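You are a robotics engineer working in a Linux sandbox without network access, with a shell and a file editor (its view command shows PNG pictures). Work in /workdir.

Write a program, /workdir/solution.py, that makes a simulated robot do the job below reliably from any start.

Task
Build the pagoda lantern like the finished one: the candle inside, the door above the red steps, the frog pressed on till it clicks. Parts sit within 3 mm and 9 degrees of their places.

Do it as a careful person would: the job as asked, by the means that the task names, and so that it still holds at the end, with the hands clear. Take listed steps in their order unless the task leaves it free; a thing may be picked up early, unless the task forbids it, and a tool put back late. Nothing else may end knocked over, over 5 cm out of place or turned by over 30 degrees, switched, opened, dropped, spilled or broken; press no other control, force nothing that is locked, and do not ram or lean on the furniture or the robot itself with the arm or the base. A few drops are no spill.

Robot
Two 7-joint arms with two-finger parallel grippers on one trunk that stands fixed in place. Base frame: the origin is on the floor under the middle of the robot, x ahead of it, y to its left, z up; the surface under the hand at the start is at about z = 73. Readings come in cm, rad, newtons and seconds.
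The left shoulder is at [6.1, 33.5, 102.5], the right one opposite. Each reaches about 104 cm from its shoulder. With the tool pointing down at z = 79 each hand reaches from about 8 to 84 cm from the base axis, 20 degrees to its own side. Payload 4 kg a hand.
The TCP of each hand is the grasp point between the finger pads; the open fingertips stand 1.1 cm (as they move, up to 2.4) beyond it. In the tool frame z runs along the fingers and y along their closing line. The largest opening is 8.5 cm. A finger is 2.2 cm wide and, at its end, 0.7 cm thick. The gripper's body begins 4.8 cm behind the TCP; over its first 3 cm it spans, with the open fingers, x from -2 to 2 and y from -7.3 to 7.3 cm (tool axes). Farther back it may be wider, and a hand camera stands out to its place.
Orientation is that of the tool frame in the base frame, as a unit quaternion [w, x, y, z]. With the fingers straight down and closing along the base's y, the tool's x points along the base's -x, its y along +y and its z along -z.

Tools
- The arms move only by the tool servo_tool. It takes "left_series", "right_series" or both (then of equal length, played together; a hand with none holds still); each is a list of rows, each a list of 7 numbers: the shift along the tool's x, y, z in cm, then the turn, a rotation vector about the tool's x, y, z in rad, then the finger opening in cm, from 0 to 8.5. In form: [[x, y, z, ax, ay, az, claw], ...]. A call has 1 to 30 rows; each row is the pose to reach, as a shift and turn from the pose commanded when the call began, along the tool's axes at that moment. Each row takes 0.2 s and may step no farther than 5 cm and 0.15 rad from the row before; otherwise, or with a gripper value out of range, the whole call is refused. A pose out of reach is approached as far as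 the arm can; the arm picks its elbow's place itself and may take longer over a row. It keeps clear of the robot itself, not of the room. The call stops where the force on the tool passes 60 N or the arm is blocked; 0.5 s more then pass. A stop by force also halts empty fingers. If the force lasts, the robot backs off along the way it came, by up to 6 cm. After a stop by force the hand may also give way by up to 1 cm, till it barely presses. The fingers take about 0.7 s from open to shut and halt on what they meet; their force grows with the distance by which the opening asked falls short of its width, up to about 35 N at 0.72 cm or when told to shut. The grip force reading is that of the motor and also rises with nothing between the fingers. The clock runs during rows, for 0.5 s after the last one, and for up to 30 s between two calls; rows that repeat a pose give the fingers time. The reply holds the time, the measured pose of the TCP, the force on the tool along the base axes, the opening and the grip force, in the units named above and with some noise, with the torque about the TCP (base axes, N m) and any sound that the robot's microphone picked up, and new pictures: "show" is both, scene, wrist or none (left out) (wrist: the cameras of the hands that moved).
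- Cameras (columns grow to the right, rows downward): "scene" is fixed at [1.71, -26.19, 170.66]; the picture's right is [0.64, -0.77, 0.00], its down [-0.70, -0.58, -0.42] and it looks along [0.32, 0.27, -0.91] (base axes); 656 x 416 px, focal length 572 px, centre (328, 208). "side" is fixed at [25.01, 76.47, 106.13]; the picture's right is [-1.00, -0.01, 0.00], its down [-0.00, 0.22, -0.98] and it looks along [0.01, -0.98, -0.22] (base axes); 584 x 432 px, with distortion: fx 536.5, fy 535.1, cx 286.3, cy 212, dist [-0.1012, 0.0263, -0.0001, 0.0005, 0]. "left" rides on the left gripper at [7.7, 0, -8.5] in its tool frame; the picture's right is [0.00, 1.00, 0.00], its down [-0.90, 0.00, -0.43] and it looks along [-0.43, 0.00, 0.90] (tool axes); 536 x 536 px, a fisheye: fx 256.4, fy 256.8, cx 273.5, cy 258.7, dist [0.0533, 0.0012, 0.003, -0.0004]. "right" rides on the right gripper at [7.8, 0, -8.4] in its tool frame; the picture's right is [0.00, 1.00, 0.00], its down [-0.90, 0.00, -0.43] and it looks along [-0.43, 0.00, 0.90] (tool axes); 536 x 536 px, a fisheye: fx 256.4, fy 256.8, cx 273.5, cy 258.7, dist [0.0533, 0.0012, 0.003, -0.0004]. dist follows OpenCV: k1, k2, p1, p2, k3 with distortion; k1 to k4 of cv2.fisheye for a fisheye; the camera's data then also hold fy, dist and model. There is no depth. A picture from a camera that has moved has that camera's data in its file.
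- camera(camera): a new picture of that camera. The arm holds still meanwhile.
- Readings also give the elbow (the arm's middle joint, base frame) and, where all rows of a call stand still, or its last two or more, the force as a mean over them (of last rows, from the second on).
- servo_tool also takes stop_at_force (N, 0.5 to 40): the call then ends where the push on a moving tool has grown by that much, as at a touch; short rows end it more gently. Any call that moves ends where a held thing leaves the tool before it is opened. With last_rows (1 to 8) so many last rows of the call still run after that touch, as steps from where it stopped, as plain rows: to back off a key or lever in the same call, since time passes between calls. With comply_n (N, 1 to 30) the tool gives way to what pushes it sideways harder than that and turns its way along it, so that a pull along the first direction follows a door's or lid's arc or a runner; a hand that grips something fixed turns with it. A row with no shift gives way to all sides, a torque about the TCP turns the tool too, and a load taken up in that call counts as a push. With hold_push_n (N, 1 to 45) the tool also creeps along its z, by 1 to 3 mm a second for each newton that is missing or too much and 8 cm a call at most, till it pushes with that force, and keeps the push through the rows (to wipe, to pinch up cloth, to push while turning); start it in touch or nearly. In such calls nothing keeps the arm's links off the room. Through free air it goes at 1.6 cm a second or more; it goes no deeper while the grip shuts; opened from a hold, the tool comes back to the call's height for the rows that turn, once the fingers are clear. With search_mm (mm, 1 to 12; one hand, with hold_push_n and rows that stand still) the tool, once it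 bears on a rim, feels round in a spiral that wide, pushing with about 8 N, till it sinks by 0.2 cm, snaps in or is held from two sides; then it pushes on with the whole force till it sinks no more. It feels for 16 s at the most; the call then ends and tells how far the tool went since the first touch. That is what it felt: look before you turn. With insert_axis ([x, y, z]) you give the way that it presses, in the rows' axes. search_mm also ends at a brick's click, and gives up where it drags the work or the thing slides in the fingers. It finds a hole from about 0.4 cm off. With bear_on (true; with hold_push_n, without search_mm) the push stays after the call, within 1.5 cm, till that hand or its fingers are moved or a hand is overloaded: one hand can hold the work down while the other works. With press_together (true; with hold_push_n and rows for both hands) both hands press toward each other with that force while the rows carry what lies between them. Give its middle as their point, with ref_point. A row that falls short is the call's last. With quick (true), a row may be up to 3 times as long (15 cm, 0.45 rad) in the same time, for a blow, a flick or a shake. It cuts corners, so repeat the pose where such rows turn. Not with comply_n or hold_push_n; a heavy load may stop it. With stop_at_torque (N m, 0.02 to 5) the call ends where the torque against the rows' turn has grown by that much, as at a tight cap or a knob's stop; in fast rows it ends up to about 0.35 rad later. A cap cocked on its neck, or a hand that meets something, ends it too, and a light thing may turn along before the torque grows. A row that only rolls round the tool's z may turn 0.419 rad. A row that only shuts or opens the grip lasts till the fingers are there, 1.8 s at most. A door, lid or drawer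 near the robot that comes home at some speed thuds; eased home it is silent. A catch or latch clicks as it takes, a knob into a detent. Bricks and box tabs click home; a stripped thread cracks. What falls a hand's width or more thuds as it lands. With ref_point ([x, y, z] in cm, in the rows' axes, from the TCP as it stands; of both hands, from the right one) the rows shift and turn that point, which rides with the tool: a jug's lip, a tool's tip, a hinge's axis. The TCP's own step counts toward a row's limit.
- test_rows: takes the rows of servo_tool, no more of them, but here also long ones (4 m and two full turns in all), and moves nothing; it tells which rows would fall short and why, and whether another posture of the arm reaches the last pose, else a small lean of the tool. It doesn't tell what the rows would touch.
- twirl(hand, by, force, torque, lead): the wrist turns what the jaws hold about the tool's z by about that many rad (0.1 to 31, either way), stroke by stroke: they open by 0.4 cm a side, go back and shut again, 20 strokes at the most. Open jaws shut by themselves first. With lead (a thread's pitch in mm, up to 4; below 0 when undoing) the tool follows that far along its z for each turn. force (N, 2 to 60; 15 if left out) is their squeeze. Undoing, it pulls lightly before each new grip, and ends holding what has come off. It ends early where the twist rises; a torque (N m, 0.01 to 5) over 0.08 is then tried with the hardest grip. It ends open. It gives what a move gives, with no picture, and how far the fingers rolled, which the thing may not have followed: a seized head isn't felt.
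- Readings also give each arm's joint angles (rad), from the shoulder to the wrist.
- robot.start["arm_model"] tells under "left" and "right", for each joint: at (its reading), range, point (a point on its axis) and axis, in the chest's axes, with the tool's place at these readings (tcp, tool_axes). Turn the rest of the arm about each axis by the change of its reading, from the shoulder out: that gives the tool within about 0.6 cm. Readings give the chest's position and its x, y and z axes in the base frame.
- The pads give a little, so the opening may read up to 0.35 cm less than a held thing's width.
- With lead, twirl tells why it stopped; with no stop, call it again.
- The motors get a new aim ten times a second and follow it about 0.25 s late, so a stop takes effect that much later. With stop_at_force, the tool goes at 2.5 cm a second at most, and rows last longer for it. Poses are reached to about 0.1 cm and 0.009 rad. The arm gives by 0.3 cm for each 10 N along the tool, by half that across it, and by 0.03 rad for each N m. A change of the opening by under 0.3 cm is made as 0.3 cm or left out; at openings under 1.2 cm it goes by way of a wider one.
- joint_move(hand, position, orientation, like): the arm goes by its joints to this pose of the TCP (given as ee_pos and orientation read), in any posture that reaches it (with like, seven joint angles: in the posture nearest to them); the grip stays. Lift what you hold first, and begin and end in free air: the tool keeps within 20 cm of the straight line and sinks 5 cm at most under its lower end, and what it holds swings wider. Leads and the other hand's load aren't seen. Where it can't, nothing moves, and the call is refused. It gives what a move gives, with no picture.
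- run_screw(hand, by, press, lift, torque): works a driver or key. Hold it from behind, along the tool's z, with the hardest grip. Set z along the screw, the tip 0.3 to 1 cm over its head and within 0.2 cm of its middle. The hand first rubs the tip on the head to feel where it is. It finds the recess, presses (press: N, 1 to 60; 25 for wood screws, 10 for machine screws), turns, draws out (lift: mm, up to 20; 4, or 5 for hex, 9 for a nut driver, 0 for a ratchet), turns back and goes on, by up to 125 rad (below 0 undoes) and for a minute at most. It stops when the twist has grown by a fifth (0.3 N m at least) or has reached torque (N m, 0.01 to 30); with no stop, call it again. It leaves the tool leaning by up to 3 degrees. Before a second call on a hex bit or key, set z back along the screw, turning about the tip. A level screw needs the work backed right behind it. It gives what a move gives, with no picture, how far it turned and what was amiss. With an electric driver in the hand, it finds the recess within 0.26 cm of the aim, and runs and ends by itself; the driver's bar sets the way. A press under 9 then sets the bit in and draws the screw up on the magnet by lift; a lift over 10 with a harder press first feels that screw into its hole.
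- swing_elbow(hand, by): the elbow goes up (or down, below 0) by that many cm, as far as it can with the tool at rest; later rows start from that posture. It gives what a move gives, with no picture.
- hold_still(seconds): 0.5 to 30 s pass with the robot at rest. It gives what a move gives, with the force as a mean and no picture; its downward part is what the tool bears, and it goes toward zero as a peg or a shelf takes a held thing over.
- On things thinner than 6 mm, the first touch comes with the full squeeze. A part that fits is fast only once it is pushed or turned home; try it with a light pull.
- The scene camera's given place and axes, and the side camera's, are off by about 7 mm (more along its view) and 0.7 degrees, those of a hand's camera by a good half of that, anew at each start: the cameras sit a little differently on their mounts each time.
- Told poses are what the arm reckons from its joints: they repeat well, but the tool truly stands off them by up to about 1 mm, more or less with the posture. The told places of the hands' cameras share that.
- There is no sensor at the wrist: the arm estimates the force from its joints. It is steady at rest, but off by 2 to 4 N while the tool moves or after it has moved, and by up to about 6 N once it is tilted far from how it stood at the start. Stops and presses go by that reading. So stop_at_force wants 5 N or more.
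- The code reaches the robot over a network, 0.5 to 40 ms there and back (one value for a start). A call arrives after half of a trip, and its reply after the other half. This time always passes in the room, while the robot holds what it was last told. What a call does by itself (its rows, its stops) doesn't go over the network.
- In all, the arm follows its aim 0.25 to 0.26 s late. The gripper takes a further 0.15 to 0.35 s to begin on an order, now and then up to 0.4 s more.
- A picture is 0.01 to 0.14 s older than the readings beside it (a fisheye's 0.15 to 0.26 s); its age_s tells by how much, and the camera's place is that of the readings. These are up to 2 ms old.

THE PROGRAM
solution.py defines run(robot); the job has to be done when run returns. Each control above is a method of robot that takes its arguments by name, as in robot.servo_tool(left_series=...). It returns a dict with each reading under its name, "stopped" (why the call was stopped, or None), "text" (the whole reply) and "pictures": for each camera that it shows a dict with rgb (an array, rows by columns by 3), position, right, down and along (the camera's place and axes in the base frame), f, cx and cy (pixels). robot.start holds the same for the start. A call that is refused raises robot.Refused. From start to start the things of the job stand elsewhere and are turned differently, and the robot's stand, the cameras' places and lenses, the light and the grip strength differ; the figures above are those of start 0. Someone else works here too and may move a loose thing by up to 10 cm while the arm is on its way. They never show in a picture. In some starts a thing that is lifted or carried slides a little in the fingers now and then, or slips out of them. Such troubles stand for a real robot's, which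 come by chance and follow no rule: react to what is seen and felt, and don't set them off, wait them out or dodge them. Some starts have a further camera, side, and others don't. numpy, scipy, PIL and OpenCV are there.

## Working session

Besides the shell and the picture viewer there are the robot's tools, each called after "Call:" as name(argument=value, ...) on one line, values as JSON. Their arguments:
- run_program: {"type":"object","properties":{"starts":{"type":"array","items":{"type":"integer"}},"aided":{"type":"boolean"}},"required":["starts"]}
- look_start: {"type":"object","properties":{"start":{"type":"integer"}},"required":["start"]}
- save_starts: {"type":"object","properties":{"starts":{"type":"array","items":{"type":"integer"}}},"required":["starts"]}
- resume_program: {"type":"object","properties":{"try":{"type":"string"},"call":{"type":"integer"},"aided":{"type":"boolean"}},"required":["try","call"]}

Start 0 reads:
t: 0.0
left_ee_pos: [45.16, 8.59, 103.21]
left_orientation: [0.0, 0.0, 1.0, 0.0]
left_ft_force: [0.0, 0.0, 0.0]
left_torque: [0.0, 0.0, 0.0]
left_grip_width: 8.53
left_grip_force: 0.1
left_joint angles: [0.246, 0.424, -0.473, 1.415, 0.192, 1.349, 2.416]
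left_elbow: [22.61, 29.4, 141.0]
right_ee_pos: [43.43, -32.68, 106.63]
right_orientation: [0.0, 0.0, 1.0, 0.0]
right_ft_force: [0.0, 0.0, 0.0]
right_torque: [0.0, 0.0, 0.0]
right_grip_width: 8.53
right_grip_force: 0.1
right_joint angles: [-0.93, 0.625, -1.613, 1.592, 0.625, 1.578, 2.456]
right_elbow: [19.48, -53.01, 136.98]
chest position: [-0.0, 0.01, 102.47]
chest axes: [[1.0, 0.0004, 0.0], [-0.0004, 1.0, 0.0], [0.0, 0.0, 1.0]]
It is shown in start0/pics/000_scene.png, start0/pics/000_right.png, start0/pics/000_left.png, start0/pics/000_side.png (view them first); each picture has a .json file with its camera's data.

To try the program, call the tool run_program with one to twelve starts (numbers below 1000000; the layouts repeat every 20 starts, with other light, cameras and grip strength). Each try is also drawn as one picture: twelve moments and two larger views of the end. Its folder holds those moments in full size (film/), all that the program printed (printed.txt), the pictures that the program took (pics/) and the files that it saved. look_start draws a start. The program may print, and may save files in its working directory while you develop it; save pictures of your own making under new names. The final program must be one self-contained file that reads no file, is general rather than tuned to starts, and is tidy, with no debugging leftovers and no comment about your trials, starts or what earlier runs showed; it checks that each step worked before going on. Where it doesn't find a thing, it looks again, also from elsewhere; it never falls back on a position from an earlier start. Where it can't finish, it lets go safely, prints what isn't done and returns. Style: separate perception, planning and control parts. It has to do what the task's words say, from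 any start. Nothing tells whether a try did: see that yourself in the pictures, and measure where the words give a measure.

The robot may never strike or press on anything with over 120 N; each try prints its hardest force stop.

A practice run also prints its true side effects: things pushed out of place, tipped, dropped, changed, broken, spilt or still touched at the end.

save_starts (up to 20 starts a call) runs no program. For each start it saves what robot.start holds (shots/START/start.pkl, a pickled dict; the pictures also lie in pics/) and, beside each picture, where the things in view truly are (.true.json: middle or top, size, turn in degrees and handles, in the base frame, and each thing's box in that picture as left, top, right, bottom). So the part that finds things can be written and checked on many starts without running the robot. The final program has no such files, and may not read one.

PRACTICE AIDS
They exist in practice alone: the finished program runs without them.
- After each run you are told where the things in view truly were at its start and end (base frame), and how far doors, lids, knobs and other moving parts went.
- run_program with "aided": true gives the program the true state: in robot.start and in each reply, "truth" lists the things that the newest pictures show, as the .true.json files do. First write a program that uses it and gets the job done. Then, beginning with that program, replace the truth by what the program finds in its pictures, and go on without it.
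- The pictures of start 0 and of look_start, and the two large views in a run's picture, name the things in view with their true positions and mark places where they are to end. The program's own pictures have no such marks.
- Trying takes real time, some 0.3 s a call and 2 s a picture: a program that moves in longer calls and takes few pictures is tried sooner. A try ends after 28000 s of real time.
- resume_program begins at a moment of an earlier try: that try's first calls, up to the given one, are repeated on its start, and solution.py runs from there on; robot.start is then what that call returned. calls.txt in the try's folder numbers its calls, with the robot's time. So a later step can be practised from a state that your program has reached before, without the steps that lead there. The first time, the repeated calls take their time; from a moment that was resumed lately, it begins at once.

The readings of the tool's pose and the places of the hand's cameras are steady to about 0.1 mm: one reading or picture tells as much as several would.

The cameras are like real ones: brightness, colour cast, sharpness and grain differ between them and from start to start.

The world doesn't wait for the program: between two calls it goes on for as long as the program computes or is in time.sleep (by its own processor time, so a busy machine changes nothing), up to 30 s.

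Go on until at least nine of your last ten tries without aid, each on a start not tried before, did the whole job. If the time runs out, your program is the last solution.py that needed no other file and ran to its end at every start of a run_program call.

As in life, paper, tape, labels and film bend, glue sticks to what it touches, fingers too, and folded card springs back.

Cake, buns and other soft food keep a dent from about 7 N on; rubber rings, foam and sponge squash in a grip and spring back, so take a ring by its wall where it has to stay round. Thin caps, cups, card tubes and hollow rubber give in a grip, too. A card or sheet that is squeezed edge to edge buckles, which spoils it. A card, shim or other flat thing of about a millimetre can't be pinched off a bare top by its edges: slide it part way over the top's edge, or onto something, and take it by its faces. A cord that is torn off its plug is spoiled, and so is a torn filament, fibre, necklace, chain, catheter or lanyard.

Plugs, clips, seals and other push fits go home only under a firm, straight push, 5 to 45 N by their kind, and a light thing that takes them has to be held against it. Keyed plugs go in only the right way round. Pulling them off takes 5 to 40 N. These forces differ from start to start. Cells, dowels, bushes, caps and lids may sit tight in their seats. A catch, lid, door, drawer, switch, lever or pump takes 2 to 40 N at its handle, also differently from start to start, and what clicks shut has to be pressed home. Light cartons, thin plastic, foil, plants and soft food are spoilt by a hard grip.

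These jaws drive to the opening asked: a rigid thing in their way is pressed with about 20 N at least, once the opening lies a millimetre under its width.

```bash
cd /workdir; ls -laR . | head -50; cat start0/pics/*.json; nproc; python3 -c "import cv2, scipy, numpy; print(cv2.__version__, scipy.__version__, numpy.__version__)"; python3 --version
```

```text
.:
total 16
drwxr-xr-x  4 agent agent 4096 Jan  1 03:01 .
drwxr-xr-x 22 root  root  4096 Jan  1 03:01 ..
drwxr-xr-x  2 agent agent 4096 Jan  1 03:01 pics
drwxr-xr-x  3 agent agent 4096 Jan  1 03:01 start0

./pics:
total 8
drwxr-xr-x 2 agent agent 4096 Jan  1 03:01 .
drwxr-xr-x 4 agent agent 4096 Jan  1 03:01 ..

./start0:
total 12
drwxr-xr-x 3 agent agent 4096 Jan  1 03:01 .
drwxr-xr-x 4 agent agent 4096 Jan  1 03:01 ..
drwxr-xr-x 2 agent agent 4096 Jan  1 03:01 pics

./start0/pics:
total 1596
drwxr-xr-x 2 agent agent   4096 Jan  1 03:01 .
drwxr-xr-x 3 agent agent   4096 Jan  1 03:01 ..
-rw-r--r-- 1 agent agent    268 Jan  1  1970 000_left.json
-rw-r--r-- 1 agent agent 404784 Jan  1  1970 000_left.png
-rw-r--r-- 1 agent agent    269 Jan  1  1970 000_right.json
-rw-r--r-- 1 agent agent 413300 Jan  1  1970 000_right.png
-rw-r--r-- 1 agent agent    196 Jan  1  1970 000_scene.json
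-rw-r--r-- 1 agent agent 390551 Jan  1  1970 000_scene.png
-rw-r--r-- 1 agent agent    273 Jan  1  1970 000_side.json
-rw-r--r-- 1 agent agent 393954 Jan  1  1970 000_side.png
{"position": [37.52, 8.64, 111.68], "right": [0.0003, 1.0, -0.0009], "down": [0.9033, 0.0001, 0.4291], "along": [0.4291, -0.0009, -0.9033], "f": 256.4, "cx": 273.5, "cy": 258.7, "fy": 256.8, "dist": [0.0533, 0.0012, 0.003, -0.0004], "model": "fisheye", "age_s": 0.198}{"position": [35.62, -32.68, 115.05], "right": [0.0006, 1.0, -0.0007], "down": [0.903, -0.0003, 0.4296], "along": [0.4296, -0.0009, -0.903], "f": 256.4, "cx": 273.5, "cy": 258.7, "fy": 256.8, "dist": [0.0533, 0.0012, 0.003, -0.0004], "model": "fisheye", "age_s": 0.221}{"position": [1.71, -26.19, 170.66], "right": [0.6413, -0.7673, 0.0], "down": [-0.6955, -0.5813, -0.4224], "along": [0.3241, 0.2709, -0.9064], "f": 571.5, "cx": 328.0, "cy": 208.0, "age_s": 0.029}{"position": [25.01, 76.47, 106.13], "right": [-1.0, -0.0081, 0.0], "down": [-0.0018, 0.2192, -0.9757], "along": [0.0079, -0.9757, -0.2192], "f": 536.5, "cx": 286.3, "cy": 212.0, "fy": 535.1, "dist": [-0.1012, 0.0263, -0.0001, 0.0005, 0], "model": "radial", "age_s": 0.022}2
4.12.0 1.16.1 2.3.5
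Python 3.13.15
```

View /workdir/start0/pics/000_scene.png

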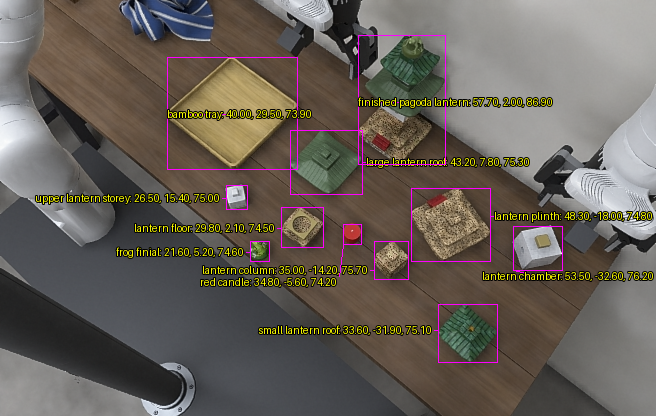

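View /workdir/start0/pics/000_right.png

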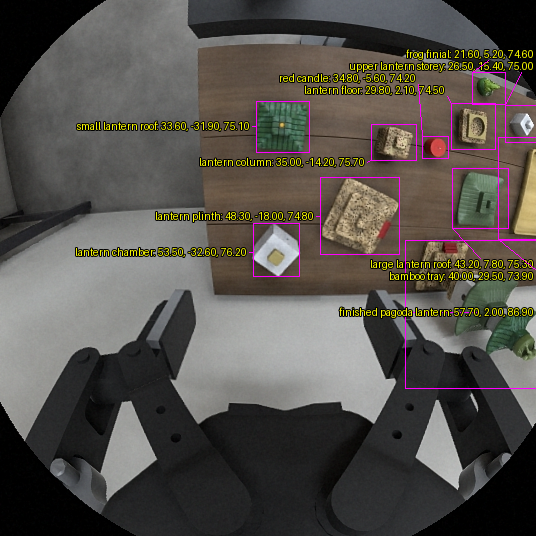

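View /workdir/start0/pics/000_left.png

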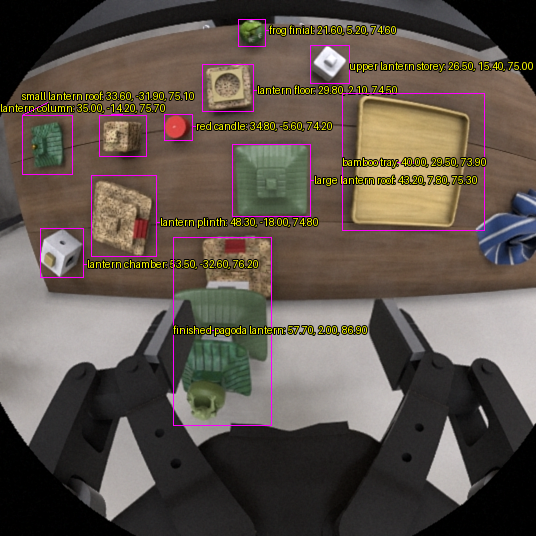

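View /workdir/start0/pics/000_side.png

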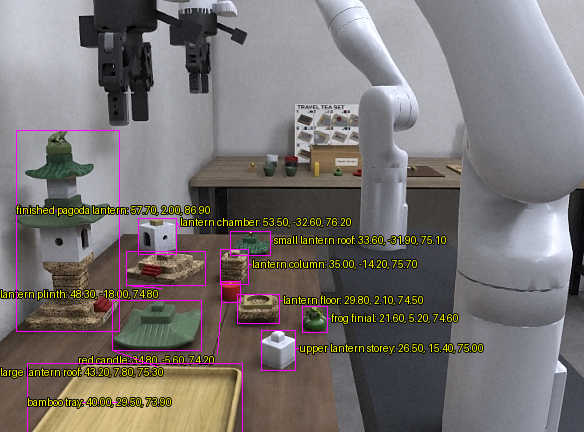

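Call:
save_starts(starts=[0,1,2,3,4,5,6,7,8,9,10,11,12,13,14,15,16,17,18,19])

```text
shots/0: start.pkl, pics/000_scene.true.json, pics/000_right.true.json, pics/000_left.true.json, pics/000_side.true.json
shots/1: start.pkl, pics/000_scene.true.json, pics/000_right.true.json, pics/000_left.true.json, pics/000_side.true.json
shots/2: start.pkl, pics/000_scene.true.json, pics/000_right.true.json, pics/000_left.true.json, pics/000_side.true.json
shots/3: start.pkl, pics/000_scene.true.json, pics/000_right.true.json, pics/000_left.true.json, pics/000_side.true.json
shots/4: start.pkl, pics/000_scene.true.json, pics/000_right.true.json, pics/000_left.true.json, pics/000_side.true.json
shots/5: start.pkl, pics/000_scene.true.json, pics/000_right.true.json, pics/000_left.true.json, pics/000_side.true.json
shots/6: start.pkl, pics/000_scene.true.json, pics/000_right.true.json, pics/000_left.true.json, pics/000_side.true.json
shots/7: start.pkl, pics/000_scene.true.json, pics/000_right.true.json, pics/000_left.true.json, pics/000_side.true.json
shots/8: start.pkl, pics/000_scene.true.json, pics/000_right.true.json, pics/000_left.true.json, pics/000_side.true.json
shots/9: start.pkl, pics/000_scene.true.json, pics/000_right.true.json, pics/000_left.true.json, pics/000_side.true.json
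shots/10: start.pkl, pics/000_scene.true.json, pics/000_right.true.json, pics/000_left.true.json, pics/000_side.true.json
shots/11: start.pkl, pics/000_scene.true.json, pics/000_right.true.json, pics/000_left.true.json, pics/000_side.true.json
shots/12: start.pkl, pics/000_scene.true.json, pics/000_right.true.json, pics/000_left.true.json, pics/000_side.true.json
shots/13: start.pkl, pics/000_scene.true.json, pics/000_right.true.json, pics/000_left.true.json, pics/000_side.true.json
shots/14: start.pkl, pics/000_scene.true.json, pics/000_right.true.json, pics/000_left.true.json, pics/000_side.true.json
shots/15: start.pkl, pics/000_scene.true.json, pics/000_right.true.json, pics/000_left.true.json, pics/000_side.true.json
shots/16: start.pkl, pics/000_scene.true.json, pics/000_right.true.json, pics/000_left.true.json, pics/000_side.true.json
shots/17: start.pkl, pics/000_scene.true.json, pics/000_right.true.json, pics/000_left.true.json, pics/000_side.true.json
shots/18: start.pkl, pics/000_scene.true.json, pics/000_right.true.json, pics/000_left.true.json, pics/000_side.true.json
shots/19: start.pkl, pics/000_scene.true.json, pics/000_right.true.json, pics/000_left.true.json, pics/000_side.true.json
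```

```bash
cd /workdir; ls -R shots/0 shots/1; cat shots/0/pics/000_scene.true.json; echo; python3 -c "
import pickle
s=pickle.load(open('shots/0/start.pkl','rb'))
for k,v in s.items():
    if k=='pictures':
        for c,p in v.items():
            print(c,{a:(b.shape if hasattr(b,'shape') and b.ndim>1 else b) for a,b in p.items()})
    else: print(k,':',v)
"; free -g; which gcc g++ cc; python3 -m pip list 2>/dev/null
```

```text
shots/0:
pics
start.pkl

shots/0/pics:
000_left.json
000_left.png
000_left.true.json
000_right.json
000_right.png
000_right.true.json
000_scene.json
000_scene.png
000_scene.true.json
000_side.json
000_side.png
000_side.true.json

shots/1:
pics
start.pkl

shots/1/pics:
000_left.json
000_left.png
000_left.true.json
000_right.json
000_right.png
000_right.true.json
000_scene.json
000_scene.png
000_scene.true.json
000_side.json
000_side.png
000_side.true.json
{"time_s": 0.0, "things": [{"name": "lantern plinth", "centre": [48.3, -18.0, 74.8], "size": [11.0, 11.1, 3.7], "yaw": 159.0, "tilt": 0, "foot_top_z": [73.0, 76.7], "box": [411, 188, 490, 261]}, {"name": "lantern column", "centre": [35.0, -14.2, 75.7], "size": [4.2, 4.2, 5.5], "yaw": -100.0, "tilt": 0, "foot_top_z": [73.0, 78.5], "box": [374, 241, 408, 279]}, {"name": "lantern floor", "centre": [29.8, 2.1, 74.5], "size": [5.8, 5.8, 3.0], "yaw": -177.0, "tilt": 0, "foot_top_z": [73.0, 76.0], "box": [281, 207, 323, 247]}, {"name": "red candle", "centre": [34.8, -5.6, 74.2], "size": [3.1, 3.1, 2.4], "yaw": -150.0, "tilt": 0, "foot_top_z": [73.0, 75.4], "box": [343, 224, 361, 244]}, {"name": "lantern chamber", "centre": [53.5, -32.6, 76.2], "size": [5.4, 5.4, 6.5], "yaw": 142.0, "tilt": 0, "foot_top_z": [73.0, 79.5], "box": [513, 226, 562, 270]}, {"name": "large lantern roof", "centre": [43.2, 7.8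, 75.3], "size": [10.4, 10.4, 4.6], "yaw": -89.0, "tilt": 0, "foot_top_z": [73.0, 77.6], "box": [290, 130, 362, 194]}, {"name": "upper lantern storey", "centre": [26.5, 15.4, 75.0], "size": [3.2, 3.2, 4.1], "yaw": 145.0, "tilt": 0, "foot_top_z": [73.0, 77.1], "box": [226, 185, 247, 209]}, {"name": "small lantern roof", "centre": [33.6, -31.9, 75.1], "size": [7.4, 7.4, 4.2], "yaw": -95.0, "tilt": 0, "foot_top_z": [73.0, 77.2], "box": [438, 304, 497, 362]}, {"name": "frog finial", "centre": [21.6, 5.2, 74.6], "size": [3.4, 3.4, 3.3], "yaw": -178.0, "tilt": 0, "foot_top_z": [73.0, 76.3], "box": [250, 241, 269, 261]}, {"name": "finished pagoda lantern", "centre": [57.7, 2.0, 86.9], "size": [11.0, 11.1, 27.8], "yaw": -90.0, "tilt": 0, "foot_top_z": [73.0, 100.8], "box": [358, 35, 445, 164]}, {"name": "bamboo tray", "centre": [40.0, 29.5, 73.9], "size": [19.0, 19.0, 1.8], "yaw": -90.0, "tilt": 0, "foot_top_z": [73.0, 74.8], "box": [167, 57, 297, 169]}]}
stopped : None
text : t: 0.0
left_ee_pos: [45.16, 8.59, 103.21]
left_orientation: [0.0, 0.0, 1.0, 0.0]
left_ft_force: [0.0, 0.0, 0.0]
left_torque: [0.0, 0.0, 0.0]
left_grip_width: 8.53
left_grip_force: 0.1
left_joint angles: [0.246, 0.424, -0.473, 1.415, 0.192, 1.349, 2.416]
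left_elbow: [22.61, 29.4, 141.0]
right_ee_pos: [43.43, -32.68, 106.63]
right_orientation: [0.0, 0.0, 1.0, 0.0]
right_ft_force: [0.0, 0.0, 0.0]
right_torque: [0.0, 0.0, 0.0]
right_grip_width: 8.53
right_grip_force: 0.1
right_joint angles: [-0.93, 0.625, -1.613, 1.592, 0.625, 1.578, 2.456]
right_elbow: [19.48, -53.01, 136.98]
chest position: [-0.0, 0.01, 102.47]
chest axes: [[1.0, 0.0004, 0.0], [-0.0004, 1.0, 0.0], [0.0, 0.0, 1.0]]
t : 0.0
left_ee_pos : [45.16, 8.59, 103.21]
left_orientation : [0.0, 0.0, 1.0, 0.0]
left_ft_force : [0.0, 0.0, 0.0]
left_torque : [0.0, 0.0, 0.0]
left_grip_width : 8.53
left_grip_force : 0.1
left_joint angles : [0.246, 0.424, -0.473, 1.415, 0.192, 1.349, 2.416]
left_elbow : [22.61, 29.4, 141.0]
right_ee_pos : [43.43, -32.68, 106.63]
right_orientation : [0.0, 0.0, 1.0, 0.0]
right_ft_force : [0.0, 0.0, 0.0]
right_torque : [0.0, 0.0, 0.0]
right_grip_width : 8.53
right_grip_force : 0.1
right_joint angles : [-0.93, 0.625, -1.613, 1.592, 0.625, 1.578, 2.456]
right_elbow : [19.48, -53.01, 136.98]
chest position : [-0.0, 0.01, 102.47]
chest axes : [[1.0, 0.0004, 0.0], [-0.0004, 1.0, 0.0], [0.0, 0.0, 1.0]]
scene {'position': array([  1.71, -26.19, 170.66]), 'right': array([ 0.6413, -0.7673,  0.    ]), 'down': array([-0.6955, -0.5813, -0.4224]), 'along': array([ 0.3241,  0.2709, -0.9064]), 'f': 571.5, 'cx': 328.0, 'cy': 208.0, 'age_s': 0.029, 'rgb': (416, 656, 3)}
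right {'position': array([ 35.62, -32.68, 115.05]), 'right': array([ 6.e-04,  1.e+00, -7.e-04]), 'down': array([ 9.030e-01, -3.000e-04,  4.296e-01]), 'along': array([ 4.296e-01, -9.000e-04, -9.030e-01]), 'f': 256.4, 'cx': 273.5, 'cy': 258.7, 'fy': 256.8, 'dist': array([ 0.0533,  0.0012,  0.003 , -0.0004]), 'model': 'fisheye', 'age_s': 0.221, 'rgb': (536, 536, 3)}
left {'position': array([ 37.52,   8.64, 111.68]), 'right': array([ 3.e-04,  1.e+00, -9.e-04]), 'down': array([9.033e-01, 1.000e-04, 4.291e-01]), 'along': array([ 4.291e-01, -9.000e-04, -9.033e-01]), 'f': 256.4, 'cx': 273.5, 'cy': 258.7, 'fy': 256.8, 'dist': array([ 0.0533,  0.0012,  0.003 , -0.0004]), 'model': 'fisheye', 'age_s': 0.198, 'rgb': (536, 536, 3)}
side {'position': array([ 25.01,  76.47, 106.13]), 'right': array([-1.    , -0.0081,  0.    ]), 'down': array([-0.0018,  0.2192, -0.9757]), 'along': array([ 0.0079, -0.9757, -0.2192]), 'f': 536.5, 'cx': 286.3, 'cy': 212.0, 'fy': 535.1, 'dist': array([-1.012e-01,  2.630e-02, -1.000e-04,  5.000e-04,  0.000e+00]), 'model': 'radial', 'age_s': 0.022, 'rgb': (432, 584, 3)}
arm_model : {'left': {'at': [0.24696, 0.42342, -0.47229, 1.41476, 0.19268, 1.34931, 2.41571], 'range': [[-3.05433, 3.05433], [-2.19911, 2.19911], [-3.05433, 3.05433], [0.03491, 2.53073], [-3.05433, 3.05433], [-2.04204, 2.04204], [-3.05433, 3.05433]], 'point': [[6.0, 33.0, -12.84], [6.13, 33.52, 0.0], [14.67, 32.03, 19.18], [22.66, 29.43, 38.48], [37.47, 15.45, 34.02], [45.19, 8.58, 31.69], [45.17, 8.57, 14.94]], 'axis': [[0.0, 0.0, -1.0], [0.2444, 0.9697, 0.0], [0.3984, -0.1004, 0.9117], [0.6198, 0.7622, -0.1869], [0.7298, -0.6474, -0.2198], [0.6636, 0.7481, -0.0002], [-0.0003, 0.0, -1.0]], 'slides': [False, False, False, False, False, False, False], 'tcp': [45.17, 8.57, 0.74], 'tool_axes': [[-1.0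, -0.0003, 0.0003], [-0.0003, 1.0, 0.0], [-0.0003, 0.0, -1.0]]}, 'right': {'at': [-0.93009, 0.62535, -1.61286, 1.59122, 0.62518, 1.57865, 2.45481], 'range': [[-3.05433, 3.05433], [-2.19911, 2.19911], [-3.05433, 3.05433], [0.03491, 2.53073], [-3.05433, 3.05433], [-2.04204, 2.04204], [-3.05433, 3.05433]], 'point': [[6.0, -33.0, -12.84], [5.57, -33.32, 0.0], [12.42, -43.58, 17.06], [19.45, -53.05, 34.48], [35.24, -39.44, 35.03], [43.42, -32.71, 35.11], [43.42, -32.7, 18.37]], 'axis': [[0.0, 0.0, 1.0], [0.8017, 0.5977, 0.0], [-0.3499, 0.4694, -0.8107], [-0.5179, 0.6242, 0.5849], [-0.7733, -0.634, -0.0081], [-0.634, 0.7733, -0.0004], [-0.0005, 0.0001, 1.0]], 'slides': [False, False, False, False, False, False, False], 'tcp': [43.42, -32.7, 4.16], 'tool_axes': [[-1.0, 0.0, -0.0005], [0.0, 1.0, -0.0001], [0.0005, -0.0001, -1.0]]}}
               total        used        free      shared  buff/cache   available
Mem:               3           0           3           0           0           3
Swap:              0           0           0which: no gcc in (/usr/local/sbin:/usr/local/bin:/usr/sbin:/usr/bin:/sbin:/bin)
which: no g++ in (/usr/local/sbin:/usr/local/bin:/usr/sbin:/usr/bin:/sbin:/bin)
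which: no cc in (/usr/local/sbin:/usr/local/bin:/usr/sbin:/usr/bin:/sbin:/bin)
```

```bash
cd /workdir; cat > lst.py <<'E'
import json,glob,pickle,os
for s in range(20):
    th={}
    for f in glob.glob(f'shots/{s}/pics/*.true.json'):
        for t in json.load(open(f))['things']: th[t['name']]=t
    st=pickle.load(open(f'shots/{s}/start.pkl','rb'))
    print('==',s,list(st['pictures']),st['left_ee_pos'],st['right_ee_pos'],st['chest position'], st['pictures']['scene']['position'], st['pictures']['scene']['rgb'].shape, st['pictures']['left']['rgb'].shape, st['pictures']['left'].get('model'))
    if s<6:
      for n,t in th.items(): print('   ',n,t['centre'],t['size'],t['yaw'],t['tilt'],t['foot_top_z'])
E
python3 lst.py
python3 -c "
from PIL import Image
for k in range(2):
  W=Image.new('RGB',(656*3,416*4))
  for i in range(10):
    im=Image.open(f'shots/{k*10+i}/pics/000_scene.png'); W.paste(im,((i%3)*656,(i//3)*416))
  W.save(f'pics/scenes{k}.png')
"
```

```text
== 0 ['scene', 'right', 'left', 'side'] [45.16, 8.59, 103.21] [43.43, -32.68, 106.63] [-0.0, 0.01, 102.47] [  1.71 -26.19 170.66] (416, 656, 3) (536, 536, 3) fisheye
    lantern plinth [48.3, -18.0, 74.8] [11.0, 11.1, 3.7] 159.0 0 [73.0, 76.7]
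    lantern column [35.0, -14.2, 75.7] [4.2, 4.2, 5.5] -100.0 0 [73.0, 78.5]
    lantern floor [29.8, 2.1, 74.5] [5.8, 5.8, 3.0] -177.0 0 [73.0, 76.0]
    red candle [34.8, -5.6, 74.2] [3.1, 3.1, 2.4] -150.0 0 [73.0, 75.4]
    lantern chamber [53.5, -32.6, 76.2] [5.4, 5.4, 6.5] 142.0 0 [73.0, 79.5]
    large lantern roof [43.2, 7.8, 75.3] [10.4, 10.4, 4.6] -89.0 0 [73.0, 77.6]
    upper lantern storey [26.5, 15.4, 75.0] [3.2, 3.2, 4.1] 145.0 0 [73.0, 77.1]
    small lantern roof [33.6, -31.9, 75.1] [7.4, 7.4, 4.2] -95.0 0 [73.0, 77.2]
    frog finial [21.6, 5.2, 74.6] [3.4, 3.4, 3.3] -178.0 0 [73.0, 76.3]
    finished pagoda lantern [57.7, 2.0, 86.9] [11.0, 11.1, 27.8] -90.0 0 [73.0, 100.8]
    bamboo tray [40.0, 29.5, 73.9] [19.0, 19.0, 1.8] -90.0 0 [73.0, 74.8]
== 1 ['scene', 'right', 'left', 'side'] [46.17, 28.81, 107.03] [42.86, -16.66, 106.23] [-0.02, -0.01, 102.48] [ 40.35  19.23 168.25] (416, 656, 3) (536, 536, 3) fisheye
    lantern plinth [63.7, -3.7, 74.8] [11.0, 11.1, 3.7] -18.0 0 [73.0, 76.7]
    lantern column [42.6, -0.7, 75.7] [4.2, 4.2, 5.5] -105.0 0 [73.0, 78.5]
    lantern floor [36.9, 9.7, 74.5] [5.8, 5.8, 3.0] -132.0 0 [73.0, 76.0]
    red candle [36.0, -29.4, 74.2] [3.1, 3.1, 2.4] -27.0 0 [73.0, 75.4]
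    lantern chamber [38.9, -12.7, 76.2] [5.4, 5.4, 6.5] 5.0 0 [73.0, 79.5]
    large lantern roof [51.1, 15.0, 75.3] [10.4, 10.4, 4.6] -89.0 0 [73.0, 77.6]
    upper lantern storey [36.6, 17.6, 75.0] [3.2, 3.2, 4.1] -103.0 0 [73.0, 77.1]
    small lantern roof [48.3, -21.0, 75.1] [7.4, 7.4, 4.2] -80.0 0 [73.0, 77.2]
    frog finial [41.7, 23.1, 74.6] [3.4, 3.4, 3.3] -95.0 0 [73.0, 76.3]
    bamboo tray [50.0, 39.5, 73.9] [19.0, 19.0, 1.8] -90.0 0 [73.0, 74.8]
    finished pagoda lantern [67.7, 12.0, 86.9] [11.0, 11.1, 27.8] -90.0 0 [73.0, 100.8]
== 2 ['scene', 'right', 'left', 'side'] [48.4, 24.75, 104.55] [47.51, -26.25, 105.1] [0.02, -0.01, 102.48] [ 57.43 -22.92 168.41] (416, 656, 3) (536, 536, 3) fisheye
    lantern plinth [58.5, -3.5, 74.8] [11.0, 11.1, 3.7] -35.0 0 [73.0, 76.7]
    lantern column [52.4, 9.3, 75.7] [4.2, 4.2, 5.5] -62.0 0 [73.0, 78.5]
    lantern floor [39.6, -9.4, 74.5] [5.8, 5.8, 3.0] 149.0 0 [73.0, 76.0]
    red candle [28.8, 11.9, 74.2] [3.1, 3.1, 2.4] 99.0 0 [73.0, 75.4]
    lantern chamber [41.3, 0.3, 76.2] [5.4, 5.4, 6.5] 15.0 0 [73.0, 79.5]
    large lantern roof [42.8, 23.5, 75.3] [10.4, 10.4, 4.6] -95.0 0 [73.0, 77.6]
    upper lantern storey [31.1, 26.0, 75.0] [3.2, 3.2, 4.1] -16.0 0 [73.0, 77.1]
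    small lantern roof [49.8, -19.0, 75.1] [7.4, 7.4, 4.2] -89.0 0 [73.0, 77.2]
    frog finial [62.8, -17.6, 74.6] [3.4, 3.4, 3.3] -85.0 0 [73.0, 76.3]
    finished pagoda lantern [62.7, 17.0, 86.9] [11.0, 11.1, 27.8] -90.0 0 [73.0, 100.8]
    bamboo tray [45.0, 44.5, 73.9] [19.0, 19.0, 1.8] -90.0 0 [73.0, 74.8]
== 3 ['scene', 'right', 'left', 'side'] [42.74, 16.95, 107.07] [53.12, -33.35, 99.66] [-0.01, 0.0, 102.49] [ 27.38 -10.27 179.1 ] (416, 656, 3) (536, 536, 3) fisheye
    lantern plinth [42.3, -8.9, 74.8] [11.0, 11.1, 3.7] -55.0 0 [73.0, 76.7]
    lantern column [61.1, -3.1, 75.7] [4.2, 4.2, 5.5] 124.0 0 [73.0, 78.5]
    lantern floor [47.0, 6.3, 74.5] [5.8, 5.8, 3.0] -126.0 0 [73.0, 76.0]
    red candle [65.6, -27.9, 74.2] [3.1, 3.1, 2.4] 115.0 0 [73.0, 75.4]
    lantern chamber [30.6, -26.1, 76.2] [5.4, 5.4, 6.5] 85.0 0 [73.0, 79.5]
    large lantern roof [48.1, 19.7, 75.3] [10.4, 10.4, 4.6] -68.0 0 [73.0, 77.6]
    upper lantern storey [30.4, -1.3, 75.0] [3.2, 3.2, 4.1] 49.0 0 [73.0, 77.1]
    small lantern roof [44.2, -23.0, 75.1] [7.4, 7.4, 4.2] -82.0 0 [73.0, 77.2]
    frog finial [35.5, 24.7, 74.6] [3.4, 3.4, 3.3] -177.0 0 [73.0, 76.3]
    finished pagoda lantern [62.7, 12.0, 86.9] [11.0, 11.1, 27.8] -90.0 0 [73.0, 100.8]
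    bamboo tray [45.0, 39.5, 73.9] [19.0, 19.0, 1.8] -90.0 0 [73.0, 74.8]
== 4 ['scene', 'right', 'left', 'side'] [51.76, 16.53, 103.16] [45.38, -29.78, 105.48] [-0.0, -0.0, 102.48] [ 52.29  -3.51 170.48] (416, 656, 3) (536, 536, 3) fisheye
    lantern plinth [56.4, -3.1, 74.8] [11.0, 11.1, 3.7] 2.0 0 [73.0, 76.7]
    lantern column [49.3, -18.9, 75.7] [4.2, 4.2, 5.5] 118.0 0 [73.0, 78.5]
    lantern floor [34.9, -0.9, 74.5] [5.8, 5.8, 3.0] 21.0 0 [73.0, 76.0]
    red candle [38.4, -28.1, 74.2] [3.1, 3.1, 2.4] 96.0 0 [73.0, 75.4]
    lantern chamber [62.2, -18.8, 76.2] [5.4, 5.4, 6.5] -132.0 0 [73.0, 79.5]
    large lantern roof [49.0, 15.6, 75.3] [10.4, 10.4, 4.6] -79.0 0 [73.0, 77.6]
    upper lantern storey [35.9, 9.0, 75.0] [3.2, 3.2, 4.1] -9.0 0 [73.0, 77.1]
    small lantern roof [52.4, -28.7, 75.1] [7.4, 7.4, 4.2] -84.0 0 [73.0, 77.2]
    frog finial [39.3, -20.8, 74.6] [3.4, 3.4, 3.3] 136.0 0 [73.0, 76.3]
    finished pagoda lantern [62.7, 12.0, 86.9] [11.0, 11.1, 27.8] -90.0 0 [73.0, 100.8]
    bamboo tray [45.0, 39.5, 73.9] [19.0, 19.0, 1.8] -90.0 0 [73.0, 74.8]
== 5 ['scene', 'right', 'left', 'side'] [48.42, 31.94, 104.22] [52.46, -14.23, 99.85] [-0.01, 0.03, 102.49] [  7.66   1.1  173.5 ] (416, 656, 3) (536, 536, 3) fisheye
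    lantern plinth [54.8, 5.8, 74.8] [11.0, 11.1, 3.7] 28.0 0 [73.0, 76.7]
    lantern column [39.3, 12.0, 75.7] [4.2, 4.2, 5.5] -108.0 0 [73.0, 78.5]
    lantern floor [25.4, 21.6, 74.5] [5.8, 5.8, 3.0] -140.0 0 [73.0, 76.0]
    red candle [26.4, -20.0, 74.2] [3.1, 3.1, 2.4] 118.0 0 [73.0, 75.4]
    lantern chamber [31.6, -12.1, 76.2] [5.4, 5.4, 6.5] -148.0 0 [73.0, 79.5]
    large lantern roof [44.5, 22.9, 75.3] [10.4, 10.4, 4.6] -101.0 0 [73.0, 77.6]
    upper lantern storey [26.3, 1.9, 75.0] [3.2, 3.2, 4.1] -139.0 0 [73.0, 77.1]
    small lantern roof [54.1, -16.4, 75.1] [7.4, 7.4, 4.2] -124.0 0 [73.0, 77.2]
    frog finial [36.5, 2.4, 74.6] [3.4, 3.4, 3.3] 35.0 0 [73.0, 76.3]
    finished pagoda lantern [57.7, 22.0, 86.9] [11.0, 11.1, 27.8] -90.0 0 [73.0, 100.8]
    bamboo tray [40.0, 49.5, 73.9] [19.0, 19.0, 1.8] -90.0 0 [73.0, 74.8]
== 6 ['scene', 'right', 'left', 'side'] [53.66, 8.54, 101.83] [54.84, -30.41, 97.67] [-0.01, -0.0, 102.46] [ 21.3   20.89 169.5 ] (416, 656, 3) (536, 536, 3) fisheye
== 7 ['scene', 'right', 'left', 'side'] [48.61, 24.36, 104.12] [43.39, -15.4, 106.17] [-0.0, -0.01, 102.49] [ 60.15  21.85 167.01] (416, 656, 3) (536, 536, 3) fisheye
== 8 ['scene', 'right', 'left', 'side'] [48.22, 25.04, 103.68] [45.21, -8.76, 106.88] [0.0, -0.02, 102.48] [ 63.35  -0.6  168.95] (416, 656, 3) (536, 536, 3) fisheye
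== 9 ['scene', 'right', 'left', 'side'] [53.78, 7.63, 102.31] [52.68, -43.16, 97.91] [-0.0, -0.0, 102.49] [ 19.39   5.68 177.28] (416, 656, 3) (536, 536, 3) fisheye
== 10 ['scene', 'right', 'left', 'side'] [53.52, 9.54, 97.34] [45.46, -29.76, 104.34] [-0.0, -0.0, 102.47] [ 26.93  -2.77 170.52] (416, 656, 3) (536, 536, 3) fisheye
== 11 ['scene', 'right', 'left', 'side'] [57.38, 30.04, 98.73] [43.82, -13.92, 106.6] [0.01, 0.02, 102.48] [ 30.61  11.47 174.89] (416, 656, 3) (536, 536, 3) fisheye
== 12 ['scene', 'right', 'left', 'side'] [49.19, 23.07, 101.19] [44.78, -10.3, 105.56] [-0.0, 0.02, 102.47] [  7.57  -5.84 165.69] (416, 656, 3) (536, 536, 3) fisheye
== 13 ['scene', 'right', 'left', 'side'] [52.85, 12.41, 99.89] [47.08, -41.54, 103.06] [0.02, -0.01, 102.47] [ 49.62 -17.59 171.34] (416, 656, 3) (536, 536, 3) fisheye
== 14 ['scene', 'right', 'left', 'side'] [47.72, 25.97, 101.12] [51.3, -18.0, 103.79] [-0.0, -0.01, 102.49] [  4.04   8.06 172.14] (416, 656, 3) (536, 536, 3) fisheye
== 15 ['scene', 'right', 'left', 'side'] [37.59, 0.68, 97.66] [42.26, -34.24, 107.51] [-0.0, 0.02, 102.48] [ 56.79  -0.91 173.79] (416, 656, 3) (536, 536, 3) fisheye
== 16 ['scene', 'right', 'left', 'side'] [52.62, 13.59, 101.97] [49.99, -21.49, 105.67] [-0.01, 0.0, 102.5] [ 20.85  14.1  169.46] (416, 656, 3) (536, 536, 3) fisheye
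== 17 ['scene', 'right', 'left', 'side'] [50.94, 18.76, 99.17] [49.35, -22.78, 103.05] [0.01, -0.0, 102.47] [ 40.44   9.06 170.29] (416, 656, 3) (536, 536, 3) fisheye
== 18 ['scene', 'right', 'left', 'side'] [37.56, 1.94, 104.03] [56.94, -43.75, 100.06] [0.0, -0.03, 102.48] [ 49.01  -3.5  178.74] (416, 656, 3) (536, 536, 3) fisheye
== 19 ['scene', 'right', 'left', 'side'] [51.5, 17.56, 101.23] [50.84, -19.2, 101.98] [0.01, 0.0, 102.48] [  6.73  13.72 166.61] (416, 656, 3) (536, 536, 3) fisheye
```

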